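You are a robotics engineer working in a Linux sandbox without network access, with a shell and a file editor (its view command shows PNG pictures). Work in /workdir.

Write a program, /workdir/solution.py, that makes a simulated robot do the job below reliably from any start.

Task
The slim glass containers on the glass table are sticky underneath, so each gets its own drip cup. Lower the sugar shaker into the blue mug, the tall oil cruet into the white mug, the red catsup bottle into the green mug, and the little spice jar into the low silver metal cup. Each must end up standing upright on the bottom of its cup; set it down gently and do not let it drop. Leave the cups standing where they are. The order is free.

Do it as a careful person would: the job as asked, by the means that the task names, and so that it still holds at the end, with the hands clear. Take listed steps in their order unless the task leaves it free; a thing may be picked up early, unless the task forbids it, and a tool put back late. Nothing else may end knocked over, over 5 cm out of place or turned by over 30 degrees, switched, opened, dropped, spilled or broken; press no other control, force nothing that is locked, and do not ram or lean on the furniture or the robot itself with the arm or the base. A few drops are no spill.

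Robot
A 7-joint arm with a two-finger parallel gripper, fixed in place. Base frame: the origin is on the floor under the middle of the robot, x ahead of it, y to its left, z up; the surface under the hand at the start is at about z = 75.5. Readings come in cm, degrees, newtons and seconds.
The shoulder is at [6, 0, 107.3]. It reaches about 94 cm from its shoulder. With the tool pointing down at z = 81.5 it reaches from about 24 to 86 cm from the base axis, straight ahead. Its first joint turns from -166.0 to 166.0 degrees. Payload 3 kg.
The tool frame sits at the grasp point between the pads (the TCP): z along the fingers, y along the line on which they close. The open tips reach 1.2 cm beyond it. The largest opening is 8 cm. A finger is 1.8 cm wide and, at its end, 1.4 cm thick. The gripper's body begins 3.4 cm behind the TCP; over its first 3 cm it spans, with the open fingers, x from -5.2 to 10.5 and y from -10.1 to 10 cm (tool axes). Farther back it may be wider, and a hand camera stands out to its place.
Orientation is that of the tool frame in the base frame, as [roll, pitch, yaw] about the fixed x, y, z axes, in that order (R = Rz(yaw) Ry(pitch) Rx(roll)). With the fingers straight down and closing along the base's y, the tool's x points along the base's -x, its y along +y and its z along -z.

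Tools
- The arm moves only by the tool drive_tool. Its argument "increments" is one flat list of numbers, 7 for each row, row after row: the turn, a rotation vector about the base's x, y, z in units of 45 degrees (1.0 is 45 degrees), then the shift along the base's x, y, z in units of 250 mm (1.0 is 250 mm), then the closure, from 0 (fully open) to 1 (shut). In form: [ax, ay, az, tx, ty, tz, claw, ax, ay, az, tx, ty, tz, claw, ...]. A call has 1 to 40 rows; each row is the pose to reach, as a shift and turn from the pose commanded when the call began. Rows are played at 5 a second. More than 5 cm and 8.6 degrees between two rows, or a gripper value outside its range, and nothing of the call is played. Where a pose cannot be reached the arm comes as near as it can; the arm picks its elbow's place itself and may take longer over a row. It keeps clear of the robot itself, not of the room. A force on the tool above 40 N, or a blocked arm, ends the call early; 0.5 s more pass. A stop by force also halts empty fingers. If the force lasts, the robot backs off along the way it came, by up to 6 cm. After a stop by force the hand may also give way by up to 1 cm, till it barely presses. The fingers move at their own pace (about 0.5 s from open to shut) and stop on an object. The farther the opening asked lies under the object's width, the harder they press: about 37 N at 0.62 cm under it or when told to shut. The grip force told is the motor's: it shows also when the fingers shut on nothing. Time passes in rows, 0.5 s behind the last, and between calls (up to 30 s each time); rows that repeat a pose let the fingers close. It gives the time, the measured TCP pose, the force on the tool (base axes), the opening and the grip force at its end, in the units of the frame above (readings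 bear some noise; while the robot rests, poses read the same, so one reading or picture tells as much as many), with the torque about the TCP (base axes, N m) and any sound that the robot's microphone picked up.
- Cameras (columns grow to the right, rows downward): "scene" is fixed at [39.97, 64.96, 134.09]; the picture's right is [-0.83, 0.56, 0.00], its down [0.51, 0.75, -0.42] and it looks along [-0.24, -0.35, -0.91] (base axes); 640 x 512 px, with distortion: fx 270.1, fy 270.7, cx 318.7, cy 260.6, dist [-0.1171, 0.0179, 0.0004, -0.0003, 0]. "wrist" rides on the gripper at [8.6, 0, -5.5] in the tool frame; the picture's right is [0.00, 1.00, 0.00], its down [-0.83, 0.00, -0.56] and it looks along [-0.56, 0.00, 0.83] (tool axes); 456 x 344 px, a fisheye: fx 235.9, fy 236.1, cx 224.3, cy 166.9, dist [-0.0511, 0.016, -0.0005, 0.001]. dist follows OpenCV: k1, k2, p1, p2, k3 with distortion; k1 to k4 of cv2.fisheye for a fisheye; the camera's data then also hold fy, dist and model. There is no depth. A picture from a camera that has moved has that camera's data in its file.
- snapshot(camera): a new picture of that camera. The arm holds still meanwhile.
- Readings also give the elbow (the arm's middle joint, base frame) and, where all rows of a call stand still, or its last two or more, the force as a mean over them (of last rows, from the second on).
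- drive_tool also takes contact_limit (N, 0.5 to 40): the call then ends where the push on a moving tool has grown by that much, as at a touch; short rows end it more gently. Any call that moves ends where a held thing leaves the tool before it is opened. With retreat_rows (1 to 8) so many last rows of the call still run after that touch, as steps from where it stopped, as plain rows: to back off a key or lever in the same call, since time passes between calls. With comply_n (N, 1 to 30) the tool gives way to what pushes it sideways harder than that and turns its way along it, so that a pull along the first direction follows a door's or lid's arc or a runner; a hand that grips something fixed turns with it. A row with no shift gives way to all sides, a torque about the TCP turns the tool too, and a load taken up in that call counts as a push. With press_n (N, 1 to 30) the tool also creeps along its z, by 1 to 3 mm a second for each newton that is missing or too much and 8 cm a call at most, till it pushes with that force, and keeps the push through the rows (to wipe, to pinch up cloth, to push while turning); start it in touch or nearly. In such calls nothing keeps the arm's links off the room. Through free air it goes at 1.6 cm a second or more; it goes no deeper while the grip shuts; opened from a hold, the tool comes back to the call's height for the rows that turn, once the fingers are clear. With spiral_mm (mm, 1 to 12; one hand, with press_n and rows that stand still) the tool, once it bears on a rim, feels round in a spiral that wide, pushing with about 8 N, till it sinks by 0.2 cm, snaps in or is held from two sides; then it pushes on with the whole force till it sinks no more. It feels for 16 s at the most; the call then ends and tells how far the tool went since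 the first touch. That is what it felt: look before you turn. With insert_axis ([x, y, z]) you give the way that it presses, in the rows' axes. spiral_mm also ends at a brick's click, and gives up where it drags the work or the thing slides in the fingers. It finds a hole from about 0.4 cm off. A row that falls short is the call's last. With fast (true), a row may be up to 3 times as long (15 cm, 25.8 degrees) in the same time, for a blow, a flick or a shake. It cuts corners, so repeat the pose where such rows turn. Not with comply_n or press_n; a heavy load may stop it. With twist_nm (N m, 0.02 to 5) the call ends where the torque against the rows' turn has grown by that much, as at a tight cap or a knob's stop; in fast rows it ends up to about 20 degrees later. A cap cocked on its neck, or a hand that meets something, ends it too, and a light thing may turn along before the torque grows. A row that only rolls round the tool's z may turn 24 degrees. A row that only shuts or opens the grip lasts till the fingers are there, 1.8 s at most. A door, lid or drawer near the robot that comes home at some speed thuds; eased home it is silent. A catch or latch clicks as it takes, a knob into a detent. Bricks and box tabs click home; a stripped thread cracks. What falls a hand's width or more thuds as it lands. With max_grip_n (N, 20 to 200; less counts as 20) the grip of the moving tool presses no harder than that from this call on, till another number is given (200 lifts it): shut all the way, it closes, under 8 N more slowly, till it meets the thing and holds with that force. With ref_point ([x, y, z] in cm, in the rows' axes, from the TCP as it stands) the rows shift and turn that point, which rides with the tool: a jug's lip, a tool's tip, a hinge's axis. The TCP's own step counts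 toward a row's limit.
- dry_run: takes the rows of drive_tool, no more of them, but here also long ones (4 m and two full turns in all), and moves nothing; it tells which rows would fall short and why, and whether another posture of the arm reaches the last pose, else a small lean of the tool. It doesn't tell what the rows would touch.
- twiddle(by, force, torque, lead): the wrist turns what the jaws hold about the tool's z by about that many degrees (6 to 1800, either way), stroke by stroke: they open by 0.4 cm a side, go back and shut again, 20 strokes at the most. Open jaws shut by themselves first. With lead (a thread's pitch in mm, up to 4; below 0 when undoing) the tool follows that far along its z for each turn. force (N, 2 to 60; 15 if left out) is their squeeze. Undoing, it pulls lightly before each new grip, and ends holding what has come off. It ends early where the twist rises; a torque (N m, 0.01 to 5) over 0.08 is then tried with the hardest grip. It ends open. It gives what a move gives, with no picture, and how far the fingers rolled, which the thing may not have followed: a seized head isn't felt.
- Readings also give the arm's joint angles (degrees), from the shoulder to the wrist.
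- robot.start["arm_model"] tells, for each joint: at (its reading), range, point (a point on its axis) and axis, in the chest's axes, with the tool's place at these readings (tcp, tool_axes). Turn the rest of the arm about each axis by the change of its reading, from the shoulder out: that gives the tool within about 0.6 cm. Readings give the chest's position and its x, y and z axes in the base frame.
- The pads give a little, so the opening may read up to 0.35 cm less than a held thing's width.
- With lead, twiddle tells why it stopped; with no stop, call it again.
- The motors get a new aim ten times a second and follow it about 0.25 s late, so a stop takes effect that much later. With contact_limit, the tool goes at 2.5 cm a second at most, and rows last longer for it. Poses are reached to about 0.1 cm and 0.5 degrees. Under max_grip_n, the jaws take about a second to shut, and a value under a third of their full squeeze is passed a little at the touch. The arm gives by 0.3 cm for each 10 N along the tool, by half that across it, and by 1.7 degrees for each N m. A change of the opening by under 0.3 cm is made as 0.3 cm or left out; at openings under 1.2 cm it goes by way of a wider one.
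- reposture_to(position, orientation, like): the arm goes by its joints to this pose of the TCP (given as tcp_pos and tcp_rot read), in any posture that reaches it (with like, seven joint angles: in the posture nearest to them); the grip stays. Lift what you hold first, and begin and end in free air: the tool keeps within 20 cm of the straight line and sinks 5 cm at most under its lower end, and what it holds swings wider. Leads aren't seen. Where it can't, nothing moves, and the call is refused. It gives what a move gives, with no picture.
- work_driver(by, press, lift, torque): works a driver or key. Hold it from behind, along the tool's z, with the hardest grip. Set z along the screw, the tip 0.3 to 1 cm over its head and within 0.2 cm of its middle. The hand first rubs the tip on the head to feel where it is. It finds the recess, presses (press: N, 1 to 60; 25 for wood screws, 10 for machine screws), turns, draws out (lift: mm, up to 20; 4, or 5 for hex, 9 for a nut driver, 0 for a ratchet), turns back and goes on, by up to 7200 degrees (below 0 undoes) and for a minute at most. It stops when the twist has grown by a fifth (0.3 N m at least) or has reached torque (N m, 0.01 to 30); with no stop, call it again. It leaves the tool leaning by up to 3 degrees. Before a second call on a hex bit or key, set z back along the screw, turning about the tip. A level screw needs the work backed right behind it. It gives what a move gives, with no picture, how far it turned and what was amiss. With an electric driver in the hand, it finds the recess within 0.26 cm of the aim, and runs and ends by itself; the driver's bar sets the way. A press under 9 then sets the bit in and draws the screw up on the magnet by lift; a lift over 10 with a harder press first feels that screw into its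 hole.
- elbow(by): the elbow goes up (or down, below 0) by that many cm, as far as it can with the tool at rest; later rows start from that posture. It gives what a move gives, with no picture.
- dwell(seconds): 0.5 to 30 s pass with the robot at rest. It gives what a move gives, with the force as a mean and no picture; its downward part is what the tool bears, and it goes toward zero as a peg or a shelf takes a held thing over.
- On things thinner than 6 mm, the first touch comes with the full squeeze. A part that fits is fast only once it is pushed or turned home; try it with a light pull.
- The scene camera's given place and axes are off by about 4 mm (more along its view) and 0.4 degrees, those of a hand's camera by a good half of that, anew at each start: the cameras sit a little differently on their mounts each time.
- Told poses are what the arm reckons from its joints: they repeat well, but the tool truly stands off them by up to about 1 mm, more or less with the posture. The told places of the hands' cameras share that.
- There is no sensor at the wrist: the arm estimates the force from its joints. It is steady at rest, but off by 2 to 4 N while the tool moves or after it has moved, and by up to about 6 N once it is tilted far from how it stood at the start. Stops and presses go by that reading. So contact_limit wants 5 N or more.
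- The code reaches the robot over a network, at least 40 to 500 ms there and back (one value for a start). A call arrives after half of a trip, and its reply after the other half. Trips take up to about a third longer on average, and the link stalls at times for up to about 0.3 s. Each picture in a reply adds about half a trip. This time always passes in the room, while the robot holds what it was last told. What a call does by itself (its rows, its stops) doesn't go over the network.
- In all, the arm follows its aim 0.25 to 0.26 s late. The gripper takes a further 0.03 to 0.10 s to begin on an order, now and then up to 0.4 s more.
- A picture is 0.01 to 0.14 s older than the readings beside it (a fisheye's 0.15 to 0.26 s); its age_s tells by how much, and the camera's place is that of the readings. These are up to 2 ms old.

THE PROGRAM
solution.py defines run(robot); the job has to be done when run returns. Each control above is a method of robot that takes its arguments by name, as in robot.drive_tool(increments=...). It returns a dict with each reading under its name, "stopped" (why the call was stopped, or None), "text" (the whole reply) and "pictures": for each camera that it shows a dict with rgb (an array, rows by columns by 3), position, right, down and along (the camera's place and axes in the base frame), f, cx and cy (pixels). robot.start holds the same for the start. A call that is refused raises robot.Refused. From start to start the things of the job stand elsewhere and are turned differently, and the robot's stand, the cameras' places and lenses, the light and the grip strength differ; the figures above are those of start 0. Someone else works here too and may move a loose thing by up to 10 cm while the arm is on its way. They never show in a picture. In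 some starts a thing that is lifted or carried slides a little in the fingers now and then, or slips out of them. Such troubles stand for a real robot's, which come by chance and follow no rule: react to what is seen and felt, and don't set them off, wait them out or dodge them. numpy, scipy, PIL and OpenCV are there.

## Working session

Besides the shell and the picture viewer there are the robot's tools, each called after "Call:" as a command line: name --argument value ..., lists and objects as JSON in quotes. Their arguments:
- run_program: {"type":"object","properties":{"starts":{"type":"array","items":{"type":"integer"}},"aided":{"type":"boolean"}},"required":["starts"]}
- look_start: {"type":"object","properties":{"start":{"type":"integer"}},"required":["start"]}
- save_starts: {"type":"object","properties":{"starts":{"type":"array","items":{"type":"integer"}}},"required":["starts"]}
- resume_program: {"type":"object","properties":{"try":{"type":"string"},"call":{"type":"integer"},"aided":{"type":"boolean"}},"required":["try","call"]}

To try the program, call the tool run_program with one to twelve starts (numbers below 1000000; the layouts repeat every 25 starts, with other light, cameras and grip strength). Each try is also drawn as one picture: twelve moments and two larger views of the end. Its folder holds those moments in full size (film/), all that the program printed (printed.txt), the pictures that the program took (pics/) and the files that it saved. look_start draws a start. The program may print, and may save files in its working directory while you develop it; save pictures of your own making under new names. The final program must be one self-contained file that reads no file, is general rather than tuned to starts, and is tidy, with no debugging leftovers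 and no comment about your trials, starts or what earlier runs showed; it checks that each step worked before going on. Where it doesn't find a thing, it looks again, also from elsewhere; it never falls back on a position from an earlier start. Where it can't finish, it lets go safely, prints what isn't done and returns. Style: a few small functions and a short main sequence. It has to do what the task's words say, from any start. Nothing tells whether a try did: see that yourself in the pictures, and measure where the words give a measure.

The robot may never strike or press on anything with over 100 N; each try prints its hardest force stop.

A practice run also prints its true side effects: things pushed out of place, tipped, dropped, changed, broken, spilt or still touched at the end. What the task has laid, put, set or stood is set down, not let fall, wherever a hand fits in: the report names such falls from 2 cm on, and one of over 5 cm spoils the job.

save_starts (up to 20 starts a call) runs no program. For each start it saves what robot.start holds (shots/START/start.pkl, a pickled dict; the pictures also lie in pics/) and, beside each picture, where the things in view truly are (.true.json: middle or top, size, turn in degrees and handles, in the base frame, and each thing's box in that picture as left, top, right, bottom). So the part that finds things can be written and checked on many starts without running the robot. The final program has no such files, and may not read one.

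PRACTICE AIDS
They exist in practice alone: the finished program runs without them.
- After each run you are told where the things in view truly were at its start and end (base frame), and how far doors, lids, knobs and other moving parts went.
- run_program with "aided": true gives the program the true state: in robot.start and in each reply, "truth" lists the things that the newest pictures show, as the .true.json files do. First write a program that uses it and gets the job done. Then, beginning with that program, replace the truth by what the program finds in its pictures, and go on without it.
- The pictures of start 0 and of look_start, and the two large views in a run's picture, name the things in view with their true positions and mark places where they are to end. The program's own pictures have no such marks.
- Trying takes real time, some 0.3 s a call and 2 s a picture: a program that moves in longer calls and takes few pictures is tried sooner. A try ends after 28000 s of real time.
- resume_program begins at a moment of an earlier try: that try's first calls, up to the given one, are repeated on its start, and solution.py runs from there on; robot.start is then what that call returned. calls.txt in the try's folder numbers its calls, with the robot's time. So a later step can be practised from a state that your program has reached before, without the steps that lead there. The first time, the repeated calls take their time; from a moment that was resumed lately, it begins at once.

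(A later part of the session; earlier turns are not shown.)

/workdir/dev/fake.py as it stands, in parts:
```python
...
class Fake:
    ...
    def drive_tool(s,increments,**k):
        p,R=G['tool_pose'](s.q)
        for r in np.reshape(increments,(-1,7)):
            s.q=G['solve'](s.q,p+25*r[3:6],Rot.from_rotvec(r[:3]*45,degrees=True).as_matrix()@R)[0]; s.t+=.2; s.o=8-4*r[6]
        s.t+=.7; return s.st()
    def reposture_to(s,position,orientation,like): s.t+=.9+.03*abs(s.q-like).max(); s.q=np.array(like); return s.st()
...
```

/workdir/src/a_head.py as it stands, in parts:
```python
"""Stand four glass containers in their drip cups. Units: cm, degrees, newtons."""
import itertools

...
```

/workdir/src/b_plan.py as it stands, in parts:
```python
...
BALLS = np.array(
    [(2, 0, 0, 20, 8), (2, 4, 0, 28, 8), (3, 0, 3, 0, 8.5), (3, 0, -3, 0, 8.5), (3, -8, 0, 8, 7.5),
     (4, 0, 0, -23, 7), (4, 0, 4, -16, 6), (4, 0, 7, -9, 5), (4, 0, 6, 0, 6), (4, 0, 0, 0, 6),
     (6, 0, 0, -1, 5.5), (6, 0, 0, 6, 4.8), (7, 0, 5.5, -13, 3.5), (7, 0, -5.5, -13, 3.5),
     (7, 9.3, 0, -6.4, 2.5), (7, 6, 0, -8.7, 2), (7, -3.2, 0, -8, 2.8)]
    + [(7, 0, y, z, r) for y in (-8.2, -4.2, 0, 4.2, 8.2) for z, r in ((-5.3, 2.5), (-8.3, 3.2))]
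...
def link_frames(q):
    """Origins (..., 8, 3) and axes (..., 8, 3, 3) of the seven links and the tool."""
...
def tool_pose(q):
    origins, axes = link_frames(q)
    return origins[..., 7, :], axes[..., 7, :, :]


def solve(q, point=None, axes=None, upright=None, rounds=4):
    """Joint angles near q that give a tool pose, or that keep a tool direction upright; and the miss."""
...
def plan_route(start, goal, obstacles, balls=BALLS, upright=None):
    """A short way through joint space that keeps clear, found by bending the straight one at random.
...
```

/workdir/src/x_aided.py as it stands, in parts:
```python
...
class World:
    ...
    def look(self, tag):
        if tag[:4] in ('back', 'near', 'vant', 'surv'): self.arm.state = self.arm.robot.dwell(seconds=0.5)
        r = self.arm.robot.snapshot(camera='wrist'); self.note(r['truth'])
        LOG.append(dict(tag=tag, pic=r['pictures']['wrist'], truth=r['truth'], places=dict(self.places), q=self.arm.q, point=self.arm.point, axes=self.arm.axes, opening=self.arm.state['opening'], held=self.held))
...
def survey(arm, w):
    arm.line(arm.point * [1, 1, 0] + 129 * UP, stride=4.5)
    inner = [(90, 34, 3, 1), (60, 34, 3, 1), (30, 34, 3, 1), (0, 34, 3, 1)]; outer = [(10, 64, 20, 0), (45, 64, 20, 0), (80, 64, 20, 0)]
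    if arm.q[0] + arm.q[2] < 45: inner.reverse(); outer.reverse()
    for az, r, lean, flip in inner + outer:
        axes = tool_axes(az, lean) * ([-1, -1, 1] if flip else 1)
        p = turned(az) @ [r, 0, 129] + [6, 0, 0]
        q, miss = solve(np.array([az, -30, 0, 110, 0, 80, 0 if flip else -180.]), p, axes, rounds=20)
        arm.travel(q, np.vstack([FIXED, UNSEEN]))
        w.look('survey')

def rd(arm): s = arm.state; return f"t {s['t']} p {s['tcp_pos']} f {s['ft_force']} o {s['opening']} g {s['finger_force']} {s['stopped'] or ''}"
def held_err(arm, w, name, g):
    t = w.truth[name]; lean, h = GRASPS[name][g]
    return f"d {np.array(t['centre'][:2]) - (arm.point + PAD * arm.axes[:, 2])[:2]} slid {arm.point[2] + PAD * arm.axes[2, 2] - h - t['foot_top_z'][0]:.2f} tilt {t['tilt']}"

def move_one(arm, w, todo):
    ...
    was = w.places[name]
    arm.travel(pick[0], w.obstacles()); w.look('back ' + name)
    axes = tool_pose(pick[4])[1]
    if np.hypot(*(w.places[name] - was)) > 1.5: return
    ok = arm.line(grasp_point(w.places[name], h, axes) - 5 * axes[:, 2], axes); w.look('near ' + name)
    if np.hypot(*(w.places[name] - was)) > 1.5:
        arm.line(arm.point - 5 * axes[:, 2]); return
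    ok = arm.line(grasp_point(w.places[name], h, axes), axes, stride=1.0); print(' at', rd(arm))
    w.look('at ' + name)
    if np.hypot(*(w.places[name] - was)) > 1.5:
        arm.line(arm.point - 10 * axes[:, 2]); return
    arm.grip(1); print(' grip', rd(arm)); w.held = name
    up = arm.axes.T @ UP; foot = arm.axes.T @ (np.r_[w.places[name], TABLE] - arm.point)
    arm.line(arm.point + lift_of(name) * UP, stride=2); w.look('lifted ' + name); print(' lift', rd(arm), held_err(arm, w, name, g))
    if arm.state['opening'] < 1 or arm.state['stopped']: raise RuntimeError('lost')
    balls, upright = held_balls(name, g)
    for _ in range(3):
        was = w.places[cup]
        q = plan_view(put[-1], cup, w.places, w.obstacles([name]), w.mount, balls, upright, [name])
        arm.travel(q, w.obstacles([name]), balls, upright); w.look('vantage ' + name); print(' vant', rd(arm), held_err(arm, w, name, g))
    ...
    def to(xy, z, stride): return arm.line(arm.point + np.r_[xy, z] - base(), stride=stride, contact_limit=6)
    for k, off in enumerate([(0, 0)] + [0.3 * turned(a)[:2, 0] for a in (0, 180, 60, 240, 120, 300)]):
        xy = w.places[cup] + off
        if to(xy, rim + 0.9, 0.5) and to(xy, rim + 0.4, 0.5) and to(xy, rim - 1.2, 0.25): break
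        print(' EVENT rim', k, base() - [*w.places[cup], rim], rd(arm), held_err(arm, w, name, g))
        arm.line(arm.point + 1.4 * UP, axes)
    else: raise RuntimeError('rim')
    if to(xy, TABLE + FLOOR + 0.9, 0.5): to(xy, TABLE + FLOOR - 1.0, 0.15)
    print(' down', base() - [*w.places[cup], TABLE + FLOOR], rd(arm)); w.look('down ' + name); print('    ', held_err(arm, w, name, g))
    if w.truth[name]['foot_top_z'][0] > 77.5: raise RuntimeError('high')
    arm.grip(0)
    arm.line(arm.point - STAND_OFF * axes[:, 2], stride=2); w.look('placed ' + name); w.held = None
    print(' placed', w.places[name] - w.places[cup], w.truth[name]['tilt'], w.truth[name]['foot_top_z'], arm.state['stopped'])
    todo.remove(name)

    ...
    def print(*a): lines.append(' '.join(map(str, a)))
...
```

```bash
cd /workdir/dev; for f in vd.py v1.py v2.py v3.py tf.py sh.py fake.py; do echo "#### $f"; cat $f; done
```

```text
#### vd.py
import sys,time,pickle,glob,os; sys.path.insert(0,'dev')
from tf import T,D,tframe,save,gam
exec(open('src/a_head.py').read()+open('src/b_plan.py').read()+open('src/d_see.py').read())
np.set_printoptions(precision=2,suppress=True,linewidth=200)
NM=dict(shaker='sugar shaker',jar='spice jar',cruet='oil cruet',catsup='catsup bottle',tin='metal cup',blue='blue mug',white='white mug',green='green mug')
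def truth(s): return {NM[k]:np.array(v) for k,v in T[s%25].items() if k in NM}
def hand_of(l):
    b=BALLS[(BALLS[:,0]==7)&(BALLS[:,3]>-6)].copy(); f=b[:,3]>-3; b[f,2]-=np.sign(b[f,2])*(8-l['opening'])/2
    return np.c_[b[:,1:4]@l['axes'].T+l['point'],b[:,4]]
def load(d): return pickle.load(open(d+'/log.pkl','rb'))
RUNS=sorted(glob.glob('runs/014_*'),key=lambda d:int(d.split('start')[1]))
def sn(d): return int(d.split('start')[1])
#### v1.py
import sys; sys.path.insert(0,'dev')
from tf import *
import time
from scipy import ndimage as ndi
TABLE=75.5
SHAPES={
 'mug':dict(profile=[(0,3.7),(1,3.85),(9.5,3.9)],rings=[(9.5,3.9),(9.5,3.55),(0,3.7)]),
 'tin':dict(profile=[(0,3.4),(6,3.9)],rings=[(6,3.9),(6,3.6),(0,3.4)]),
 'shaker':dict(profile=[(0,2.9),(2,2.9),(12.2,2.5),(13.8,2.48)],rings=[(13.8,2.48),(12.2,2.5),(0,2.9)]),
 'jar':dict(profile=[(0,2.2),(7.5,2.2),(8.4,2.1),(10,2.1)],rings=[(10,2.1),(8.3,2.1),(0,2.2)]),
 'catsup':dict(profile=[(0,3.25),(11.5,3.25),(17.5,1.3),(19.4,1.25),(19.5,1.5),(21.2,1.5)],rings=[(21.2,1.5),(19.5,1.5),(0,3.25)]),
 'cruet':dict(profile=[(0,2.7),(13,2.7),(18.5,1.4),(21.9,1.3),(22,1.5),(25,1.45),(28.5,.4)],rings=[(22,1.5),(0,2.7)]),
}
def outline(shape,D,Hc):
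    """in the frame with x toward the camera; D (M,), returns pts (M,K,3), steps (M,K,3), weight"""
    ph,pr=np.array(shape['profile']).T
    D=np.maximum(D,1e-3)[:,None]
    hs=np.linspace(0,ph[-1],15); r=np.interp(hs,ph,pr)
    h=(hs[1:]+hs[:-1])/2; rm=np.interp(h,ph,pr); dh=np.diff(hs); dr=np.diff(r)
    c=(rm+dr/dh*(Hc-h))/D; ok=abs(c)<1; c=np.clip(c,-1,1); s=np.sqrt(1-c*c)
    P=[];S=[];W=[]
    for sg in(1,-1):
        P.append(np.stack([rm*c,sg*rm*s,h+0*c],-1)); S.append(np.stack([dr*c,sg*dr*s,dh+0*c],-1)); W.append(ok)
    n=20; a=np.arange(n)*2*np.pi/n
    for hh,rr in shape['rings']:
        P.append(np.stack([rr*np.cos(a),rr*np.sin(a),hh+0*a],-1)+0*D[...,None]); S.append(np.stack([-np.sin(a),np.cos(a),0*a],-1)*rr*2*np.pi/n+0*D[...,None]); W.append(np.ones((len(D),n),bool))
    P,S,W=[np.concatenate(x,1) for x in (P,S,W)]
    hj=np.linspace(0,ph[-1],30); t=(hj-P[...,2:])/(Hc-P[...,2:])
    hid=(t>0.005)&(np.hypot(P[...,:1]+(D[...,None]-P[...,:1])*t,P[...,1:2]*(1-t))<np.interp(hj,ph,pr)-0.06)
    return P,S,W&~hid.any(-1)
def mask_of(p):
    h,w=p['rgb'].shape[:2]; m=np.ones((h,w),np.uint8)
    if p['model']=='fisheye':
        v,u=np.mgrid[:h,:w]; m[np.hypot(u-p['cx'],v-p['cy'])>252]=0
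        cv2.fillPoly(m,[np.array([(0,272),(55,285),(70,260),(108,220),(150,220),(150,275),(122,305),(228,318),(332,305),(302,275),(302,220),(346,220),(384,260),(400,285),(456,272),(456,344),(0,344)])],0)
    m[:2]=m[-2:]=0; m[:,:2]=m[:,-2:]=0
    return m.astype(np.float32)
def field(p,blur,eps=0.03,pre=0.7):
    im=np.log(cv2.GaussianBlur(p['rgb'].astype(np.float32),(0,0),pre)+25)
    gx=cv2.Scharr(im,-1,1,0)/32; gy=cv2.Scharr(im,-1,0,1)/32
    xx,yy,xy=(gx*gx).mean(-1),(gy*gy).mean(-1),(gx*gy).mean(-1)
    m=mask_of(p)
    F=np.dstack([xx-yy,2*xy])/(xx+yy+eps**2)[...,None]*m[...,None]
    if blur: F=cv2.GaussianBlur(F,(0,0),blur)
    return np.dstack([F,m])
def sample(im,uv):
    uv=uv.astype(np.float32); return cv2.remap(im,uv[...,0],uv[...,1],cv2.INTER_LINEAR)
def evidence(p,F,shape,XY):
    d=p['position'][:2]-XY; D=np.hypot(*d.T); Db,ix=np.unique(np.round(D/2)*2,return_inverse=True)
    P,S,W=outline(shape,Db,p['position'][2]-TABLE); keep=W.any(0); P,S,W=P[:,keep][ix].astype(np.float32),S[:,keep][ix].astype(np.float32),W[:,keep][ix]
    e=d/np.maximum(D,1e-6)[:,None]; R=np.zeros((len(XY),3,3),np.float32); R[:,0,:2]=e; R[:,1,0]=-e[:,1]; R[:,1,1]=e[:,0]; R[:,2,2]=1
    P=P@R+np.c_[XY,np.full(len(XY),TABLE)][:,None]; S=S@R
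    uv=project(p,P); t=(project(p,P+0.1*S)-uv)*10; L=np.hypot(t[...,0],t[...,1])+1e-6
    f=sample(F,uv); coh=-(f[...,0]*(t[...,0]**2-t[...,1]**2)+f[...,1]*2*t[...,0]*t[...,1])/L
    return (coh*W).sum(1),(L*W*f[...,2]).sum(1)
if __name__=='__main__':
    gx,gy=np.arange(-20,110,1.),np.arange(-30,105,1.); X,Y=np.meshgrid(gx,gy); r=np.hypot(X-6,Y); ins=(r>22)&(r<102)&(X+Y>0)
    XY=np.c_[X[ins],Y[ins]]; out={}
    for s in range(25):
        t0=time.time()
        pics=[l['pic'] for l in D[s] if l['pic']['model']=='fisheye']; Fs=[field(p,1.0) for p in pics]; F0=[field(p,0) for p in pics]
        line=f'{s:2d} '
        for k,sh in SHAPES.items():
            e=np.sum([evidence(p,F,sh,XY) for p,F in zip(pics,Fs)],0); M=np.zeros(X.shape); M[ins]=e[0]/(e[1]+60)
            pk=(M==ndi.maximum_filter(M,5))&ins; o=np.argsort(-M[pk])[:12]; C=np.c_[X[pk],Y[pk]][o]
            g=np.stack(np.meshgrid(*[np.arange(-.8,.81,.2)]*2),-1).reshape(-1,2); G=(C[:,None]+g).reshape(-1,2)
            e=np.sum([evidence(p,F,sh,G) for p,F in zip(pics,F0)],0); sc=(e[0]/(e[1]+60)).reshape(len(C),-1); C=G.reshape(len(C),-1,2)[np.arange(len(C)),sc.argmax(1)]; sc=sc.max(1)
            names=['blue','white','green'] if k=='mug' else [k]
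            dist=np.array([np.hypot(*(C-T[s][n]).T) for n in names]); true=[sc[d<1.5].max() if (d<1.5).any() else 0 for d in dist]
            others=np.array([np.hypot(*(C-v).T) for n,v in T[s].items() if 'yaw' not in n]).min(0)
            far=sc[others>6]
            line+=f'| {k} {min(true):.2f}/{sc[dist.min(0)>1.5].max():.2f}/{far.max() if len(far) else 0:.2f} e{dist.min(1).max():.1f} '
            out[s,k]=(C,sc)
        print(line,'%.1fs'%(time.time()-t0),flush=True)
    pickle.dump(out,open('dev/v1.pkl','wb'))
#### v2.py
import sys; sys.path.insert(0,'dev')
from vd import *
def draw(v,items,z=3,err=np.zeros(6)):
    im=cv2.resize(gam(v.picture['rgb']),None,fx=z,fy=z,interpolation=cv2.INTER_CUBIC); m=cv2.resize(v.edges[...,2],None,fx=z,fy=z)
    im[m<.5]=im[m<.5]*[.7,.7,1]
    for n,foot,R in items:
        P,S,W=outline(n,((v.eye-foot)@R)[None],48)
        for u in v.project(P[W]@R.T+foot,err): cv2.circle(im,((u+.5)*z-.5).round().astype(int).tolist(),1,(255,0,255),-1)
    return im
if __name__=='__main__':
  L=load('runs/014_start5'); ims=[]
  for l in L:
    if l['tag'].startswith('near') :
        v=View(l['pic'],hand_of(l)); ims.append(draw(v,[(n,np.r_[p,TABLE],np.eye(3)) for n,p in l['places'].items()],2))
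  save('dev/o.png',np.vstack([np.hstack(ims[:2]),np.hstack(ims[2:])]))
#### v3.py
import sys; sys.path.insert(0,'dev')
from vd import *
from v2 import draw
OFF=np.arange(-6,6.1,.5)
def column(name, foot, R=np.eye(3)):
    heights, radii = np.array(PROFILE[name]).T
    return np.array([(*(foot+h*R[:,2]), np.interp(h, heights, radii)) for h in np.arange(1, heights[-1] - 0.5, 1.5)])
def marks(view,name,foot,R,err,others=None,count=40):
    P,S,W=outline(name,((view.eye-foot)@R)[None],count); P,S=P[W],S[W]
    Pw=P@R.T+foot; uv=view.project(Pw,err); t=(view.project(Pw+.1*S@R.T,err)-uv)*10; L=np.linalg.norm(t,axis=1); n=t[:,::-1]*[1,-1]/(L[:,None]+1e-9)
    ok=sample(view.edges,uv[None])[0,:,2]>.99
    if others is not None and len(others): ok&=~blocked(view.eye,Pw,others[:,:3],others[:,3])
    if ok.sum()<5: return None
    P,uv,n,L=P[ok],uv[ok],n[ok],L[ok]
    c=sample(view.gray,uv[:,None]+OFF[:,None]*n[:,None]); g=np.linalg.norm(c[:,2:]-c[:,:-2],axis=-1)
    a,b,c=g[:,:-2],g[:,1:-1],g[:,2:]; pk=(b>a)&(b>=c)
    return P,uv,n,np.minimum(L,4),OFF[2:-2]+.25*(c-a)/np.where(pk,2*b-a-c,1)*pk,pk*b*b/(b*b+EPS**2)
EPS=.35
def prep(l):
    v=View(l['pic'],hand_of(l)); v.gray=np.sqrt(cv2.GaussianBlur(l['pic']['rgb'].astype(np.float32),(0,0),.7)+10); v.l=l; return v
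def fit(items,x,spread,x0=None,sig=(3,2,1.4,1,.8,.8),rounds=2,noise=3,ret=False):
    """items: (view,name,pose(x)->(foot,R), others, idx)"""
    x0=x.copy() if x0 is None else x0; info0=np.diag(1/spread**2) if spread.ndim==1 else spread
    for rd in range(rounds):
        Js,Ls,Os,Ss,keep=[],[],[],[],[]
        for it in items:
            v,name,pose,others,idx=it
            m=marks(v,name,*pose(x),x[:6],others)
            if m is None: continue
            P,uv,n,L,o,s=m; J=np.zeros((len(P),len(x)))
            for i in [*range(6),*idx]:
                y=x.copy(); y[i]+=.01; f,R=pose(y); J[:,i]=((v.project(P@R.T+f,y[:6])-uv)*n).sum(1)*100
            Js.append(J);Ls.append(L);Os.append(o);Ss.append(s); keep.append((it,m))
        J,L,o,s=map(np.concatenate,(Js,Ls,Os,Ss)); d=np.zeros(len(x))
        for sg in (sig if rd==0 else sig[2:]):
          for _ in range(2):
            w=s*np.exp(-.5*((o-(J@d)[:,None])/sg)**2); tot=w.sum(1); tgt=(w*o).sum(1)/(tot+1e-9); W=L*tot/(tot+.3)/noise**2
            info=(J.T*W)@J+info0; d=np.linalg.solve(info,(J.T*W)@tgt+info0@(x0-x))
        x=x+d
    return (x,info,keep) if ret else (x,info)
def standing(l,n):
    return np.r_[l['places'][n],TABLE+(FLOOR if n in CUP_OF and np.hypot(*(l['places'][n]-l['places'][CUP_OF[n]]))<2 else 0)]
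def items_true(v):
    l=v.l; names=[n for n in l['places'] if n!=l['held']]
    cols={n:column(n,standing(l,n)) for n in names}
    out=[]
    for n in names:
        if any(np.hypot(*(l['places'][n]-l['places'][m]))<2 for m in l['places'] if m!=n): continue
        out.append((v,n,lambda x,f=standing(l,n):(f,np.eye(3)),np.vstack([c for m,c in cols.items() if m!=n]),[]))
    return out
if __name__=='__main__':
  acc={}; E={}
  for d in RUNS:
    L=load(d); V=[prep(l) for l in L if l['tag'].split()[0] in('survey','back','near')]
    its=[i for v in V for i in items_true(v)]
    x,info,keep=fit(its,np.zeros(6),np.r_[[.25]*3,[.25]*3],rounds=3,ret=True); E[sn(d)]=x
    xs,_=fit([i for i in its if i[0].l['tag']=='survey'],np.zeros(6),np.r_[[.25]*3,[.25]*3],rounds=3)
    print(sn(d),x,xs-x,np.sqrt(np.diag(np.linalg.inv(info))))
    for (v,n,pose,_,_),(P,uv,nn,Ln,o,s) in keep:
        f=pose(x)[0]; rad=P*[1,1,0]/np.linalg.norm(P[:,:2],axis=1,keepdims=True)
        jr=((v.project(P+f+.01*rad,x[:6])-uv)*nn).sum(1)*100; jz=((v.project(P+f+.01*UP,x[:6])-uv)*nn).sum(1)*100
        acc.setdefault('mug' if 'mug' in n else n,[]).append(np.c_[P[:,2],np.hypot(P[:,0],P[:,1]),jr,jz,o,s])
  pickle.dump(E,open('dev/mount.pkl','wb'))
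  tiles=[]
  for n,A in acc.items():
    A=np.vstack(A); h,r,jr,jz=A[:,:4].T; o,s=np.split(A[:,4:],2,1); Z=36
    im=np.zeros((31*Z,int(5.5*Z*1.4)),np.float32); g=np.hypot(jr,jz); ok=g>7
    for k in range(o.shape[1]):
        m=ok&(s[:,k]>.2); rr=r[m]+o[m,k]*jr[m]/g[m]**2; hh=h[m]+o[m,k]*jz[m]/g[m]**2+np.random.uniform(-.15,.15,m.sum())*(abs(jz[m])<.3*g[m])
        np.add.at(im,(np.clip(((30-hh)*Z).astype(int),0,im.shape[0]-1),np.clip((rr*Z*1.5).astype(int),0,im.shape[1]-1)),s[m,k])
    im=cv2.GaussianBlur(im,(0,0),1.5); im/=cv2.dilate(im,np.ones((25,301)))+1e-3; im=cv2.cvtColor((im*255).astype(np.uint8),cv2.COLOR_GRAY2RGB)
    nm='blue mug' if n=='mug' else n
    cv2.polylines(im,[np.array([(rr*Z*1.5,(30-hh)*Z) for hh,rr in PROFILE[nm]]).round().astype(int)],False,(255,0,0),1)
    for hh,rr in RINGS[nm]: cv2.circle(im,(round(rr*Z*1.5),round((30-hh)*Z)),3,(0,255,0),-1)
    tiles.append(im)
  save('dev/o.png',np.hstack(tiles)); pickle.dump(acc,open('/tmp/acc.pkl','wb'))
#### tf.py
import sys; sys.path.insert(0,'dev')
from cam import *
import json
T,D=pickle.load(open('dev/data.pkl','rb'))
def Rz(a): a=np.radians(a); return np.array([[np.cos(a),-np.sin(a),0],[np.sin(a),np.cos(a),0],[0,0,1]])
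def tframe(s):
    """base = R @ table + t ; table frame: origin at seat centre"""
    c=[x for x in json.load(open(f'shots/{s}/pics/000_scene.true.json'))['things']+json.load(open(f'shots/{s}/pics/000_wrist.true.json'))['things'] if x['name']=='catsup bottle'][0]
    a=(c['yaw']-180+180)%360-180; R=Rz(a); t=np.array([*c['centre'][:2],0])-R@[15-8,43-86.7,0]
    return a,R,t
def totable(s,p):
    a,R,t=tframe(s); p=dict(p); p['position']=R.T@(p['position']-t)
    for k in('right','down','along'): p[k]=R.T@p[k]
    return p
def scene(s): return pickle.load(open(f'shots/{s}/start.pkl','rb'))['pictures']['scene']
#### sh.py
import sys,pickle; sys.path.insert(0,'dev')
from cam import *
L=pickle.load(open(sys.argv[1]+'/log.pkl','rb'))
sel=[l for l in L if any(k in l['tag'] for k in sys.argv[2].split(','))]
ims=[]
for l in sel:
    im=gam(l['pic']['rgb']).copy(); cv2.putText(im,l['tag'],(60,338),0,.55,(255,0,255),2); ims.append(im)
n=int(sys.argv[3]) if len(sys.argv)>3 else 4
while len(ims)%n: ims.append(ims[0]*0)
save('dev/o.png',np.vstack([np.hstack(ims[i:i+n]) for i in range(0,len(ims),n)]))
#### fake.py
# kinematic stand-in for the robot: catches errors in the program before a real try
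import sys,pickle,json,numpy as np,os
from scipy.spatial.transform import Rotation as Rot
G={}; exec(open('/workdir/solution.py').read(),G)
class Fake:
    class Refused(Exception): pass
    def __init__(s,n):
        s.start=pickle.load(open(f'/workdir/shots/{n}/start.pkl','rb')); s.q=np.array(s.start['joint angles']); s.t=0; s.o=8
        s.start['truth']=json.load(open(f'/workdir/shots/{n}/pics/000_scene.true.json'))['things']+json.load(open(f'/workdir/shots/{n}/pics/000_wrist.true.json'))['things']
    def st(s):
        p,R=G['tool_pose'](s.q); return {'t':round(s.t,1),'tcp_pos':list(p),'tcp_rot':Rot.from_matrix(R).as_euler('xyz',degrees=True),'joint angles':s.q,'stopped':None,'opening':s.o,'ft_force':0,'finger_force':0,'text':''}
    def drive_tool(s,increments,**k):
        p,R=G['tool_pose'](s.q)
        for r in np.reshape(increments,(-1,7)):
            s.q=G['solve'](s.q,p+25*r[3:6],Rot.from_rotvec(r[:3]*45,degrees=True).as_matrix()@R)[0]; s.t+=.2; s.o=8-4*r[6]
        s.t+=.7; return s.st()
    def reposture_to(s,position,orientation,like): s.t+=.9+.03*abs(s.q-like).max(); s.q=np.array(like); return s.st()
    def dwell(s,seconds): s.t+=seconds; return s.st()
    def snapshot(s,camera): return dict(truth=[],pictures={camera:None})
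os.chdir('/tmp')
for n in map(int,sys.argv[1:]):
    f=Fake(n); G['World'].note=lambda self,t:self.truth.update({k:dict(centre=[0,0],foot_top_z=[76,0],tilt=0) for k in G['CUP_OF']}) or (self.held and self.places.update({self.held:f.st()['tcp_pos'][:2]+np.zeros(2)}))
    G['run'](f); L=open('log.txt').read().split('\n'); print(n,'t',f.t,[l[:200] for l in L if 'FAIL' in l],' '.join(l.split()[3]+'/'+l.split()[5] for l in L if 'DBG route' in l),' '.join('|'.join(l.split()[3::2]) for l in L if 'DBG view' in l))
```

```bash
cd /workdir; python dev/sh.py runs/014_start6 survey 4
```

```text
(no output)
```

View /workdir/dev/o.png

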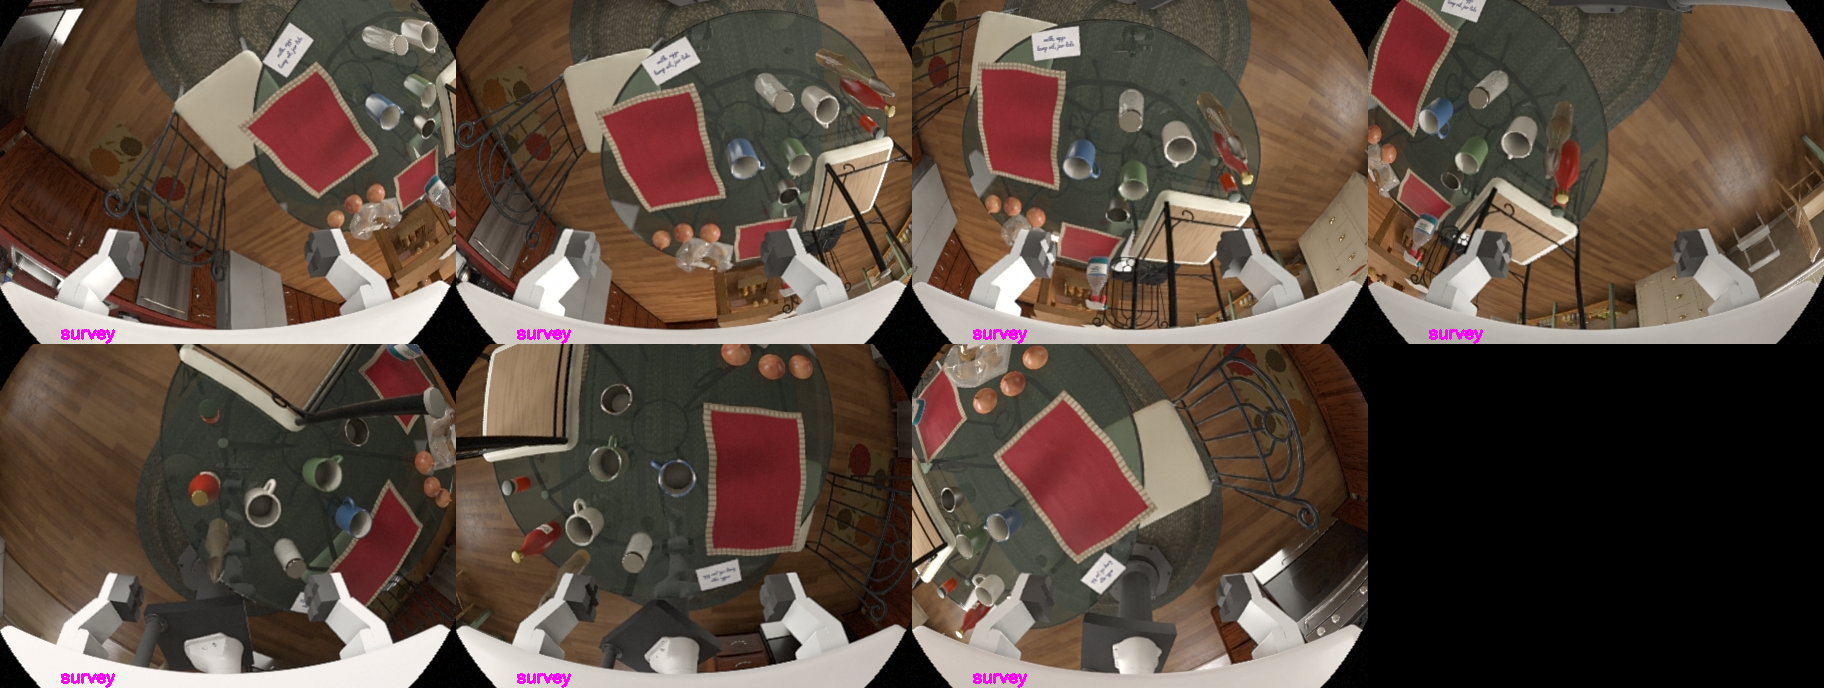

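```bash
cd /workdir; cat > src/c_arm.py <<'EOF'


# ---------------------------------------------------------------- moving

class Setback(Exception):
    """A step did not go as planned."""


class Arm:
    def __init__(self, robot):
        self.robot, self.state, self.claw = robot, robot.start, 0.0

    q = property(lambda self: np.array(self.state["joint angles"], float))
    point = property(lambda self: np.array(self.state["tcp_pos"], float))
    axes = property(lambda self: Rotation.from_euler("xyz", self.state["tcp_rot"], degrees=True).as_matrix())

    def drive(self, shifts, turns, **options):
        """Play rows of shifts and rotation vectors. False if something stopped the tool."""
        rows = np.column_stack([turns / 45, shifts / 25, np.full(len(shifts), self.claw)])
        self.state = self.robot.drive_tool(increments=rows.ravel().tolist(), **options)
        return not self.state["stopped"]

    def line(self, point, axes=None, stride=2.0, **options):
        """Drive the tool straight to a pose."""
        turn = Rotation.from_matrix((self.axes if axes is None else axes) @ self.axes.T).as_rotvec(degrees=True)
        shift = point - self.point
        rows = min(int(max(np.linalg.norm(shift) / stride, np.linalg.norm(turn) / 4)) + 1, 40)
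        parts = np.arange(1, rows + 1)[:, None] / rows
        return self.drive(parts * shift, parts * turn, **options)

    def grip(self, claw):
        self.claw = claw
        self.drive(np.zeros((3, 3)), np.zeros((3, 3)))

    def glide(self, q):
        """Drive the tool as it would go to a nearby posture, easing in and out."""
        parts = (1 - np.cos(np.linspace(0, np.pi, int(abs(q - self.q).max() / 2.5) + 6)[:, None])) / 2
        points, axes = tool_pose(self.q + parts * (q - self.q))
        self.drive(points[1:] - points[0], Rotation.from_matrix(axes[1:] @ axes[0].T).as_rotvec(degrees=True))

    def hop(self, q, slack):
        """Go to a nearby posture: gliding, if that leaves the elbow within slack of its place."""
        point, axes = tool_pose(q)
        drift = link_frames(solve(self.q, point, axes, rounds=8)[0])[0] - link_frames(q)[0]
        mode = 'glide'
        if np.linalg.norm(drift, axis=-1).max() < slack:
            self.glide(q)
        else:
            mode = 'repo'
            with warnings.catch_warnings(action="ignore"):
                angles = Rotation.from_matrix(axes).as_euler("xyz", degrees=True)
            try:
                self.state = self.robot.reposture_to(position=point.tolist(), orientation=angles.tolist(), like=q.tolist())
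            except self.robot.Refused as e:
                print("DBG refused", self.q, q, e)
                self.glide(q)
        if self.state["stopped"]:
            raise Setback(f"the arm was stopped: {self.state['stopped']}")
        off = np.linalg.norm(link_frames(self.q)[0] - link_frames(q)[0], axis=-1).max()
        if slack or off > 1.5: print("DBG hop", mode, "pred %.1f off %.1f" % (np.linalg.norm(drift, axis=-1).max(), off))

    def travel(self, goal, obstacles, balls=BALLS, upright=None):
        """Go to a posture by a free way, in short hops."""
        path, shortfall = plan_route(self.q, goal, obstacles, balls, upright)
        print("DBG route short %.1f" % shortfall, "len %.0f" % abs(np.diff(path, axis=0)).max(1).sum(), "t", self.state["t"])
        if shortfall > 2.5:
            raise Setback("there is no free way")
        last = 0
        for i in range(1, len(path)):
            ahead = path[last:i + 2]
            bent = abs(ahead - np.linspace(ahead[0], ahead[-1], len(ahead))).max() > 2
            if i == len(path) - 1 or bent or abs(ahead[-1] - ahead[0]).max() > 50:
                self.hop(path[i], 0 if upright is None else 3)
                last = i
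EOF
python --version
sed -i 's/^import itertools$/import itertools\nimport warnings/' src/a_head.py
python - <<'EOF'
s=open('src/x_aided.py').read()
s=s.replace("arm.grip(1); print(' grip', rd(arm)); w.held = name","arm.grip(1); print(' grip', rd(arm)); w.held = name; w.look('gripped ' + name)")
s=s.replace("if tag[:4] in ('back', 'near', 'vant', 'surv')","if tag[:4] in ('back', 'near', 'vant', 'surv', 'hove', 'lift', 'grip', 'plac')")
s=s.replace("(90, 34, 3, 1)","(85, 34, 3, 1)").replace("(60, 34, 3, 1), (30, 34, 3, 1), (0, 34, 3, 1)","(58, 34, 3, 1), (31, 34, 3, 1), (4, 34, 3, 1)")
s=s.replace("    w.look('at ' + name)\n","").replace("; w.look('down ' + name); print('    ', held_err(arm, w, name, g))","; w.look('down ' + name); print('    ', held_err(arm, w, name, g))")
open('src/x_aided.py','w').write(s)
EOF
cat src/a_head.py src/b_plan.py src/c_arm.py src/x_places.py src/x_aided.py > solution.py; python dev/fake.py 16
```

```text
Python 3.13.15
todo [] wall 14
16 t 218.04751894726255 [] 0.1/45 0.3/27 0.5/27 0.5/27 0.3/180 0.0/35 0.0/35 0.0/214 0.0/40 0.0/32 0.0/204 0.8/25 0.0/6 0.0/202 0.6/142 0.3/15 0.1/104 0.0/15 0.6/18 1.00|22|12 1.00|32|6 1.00|16|6 1.00|47|19
```

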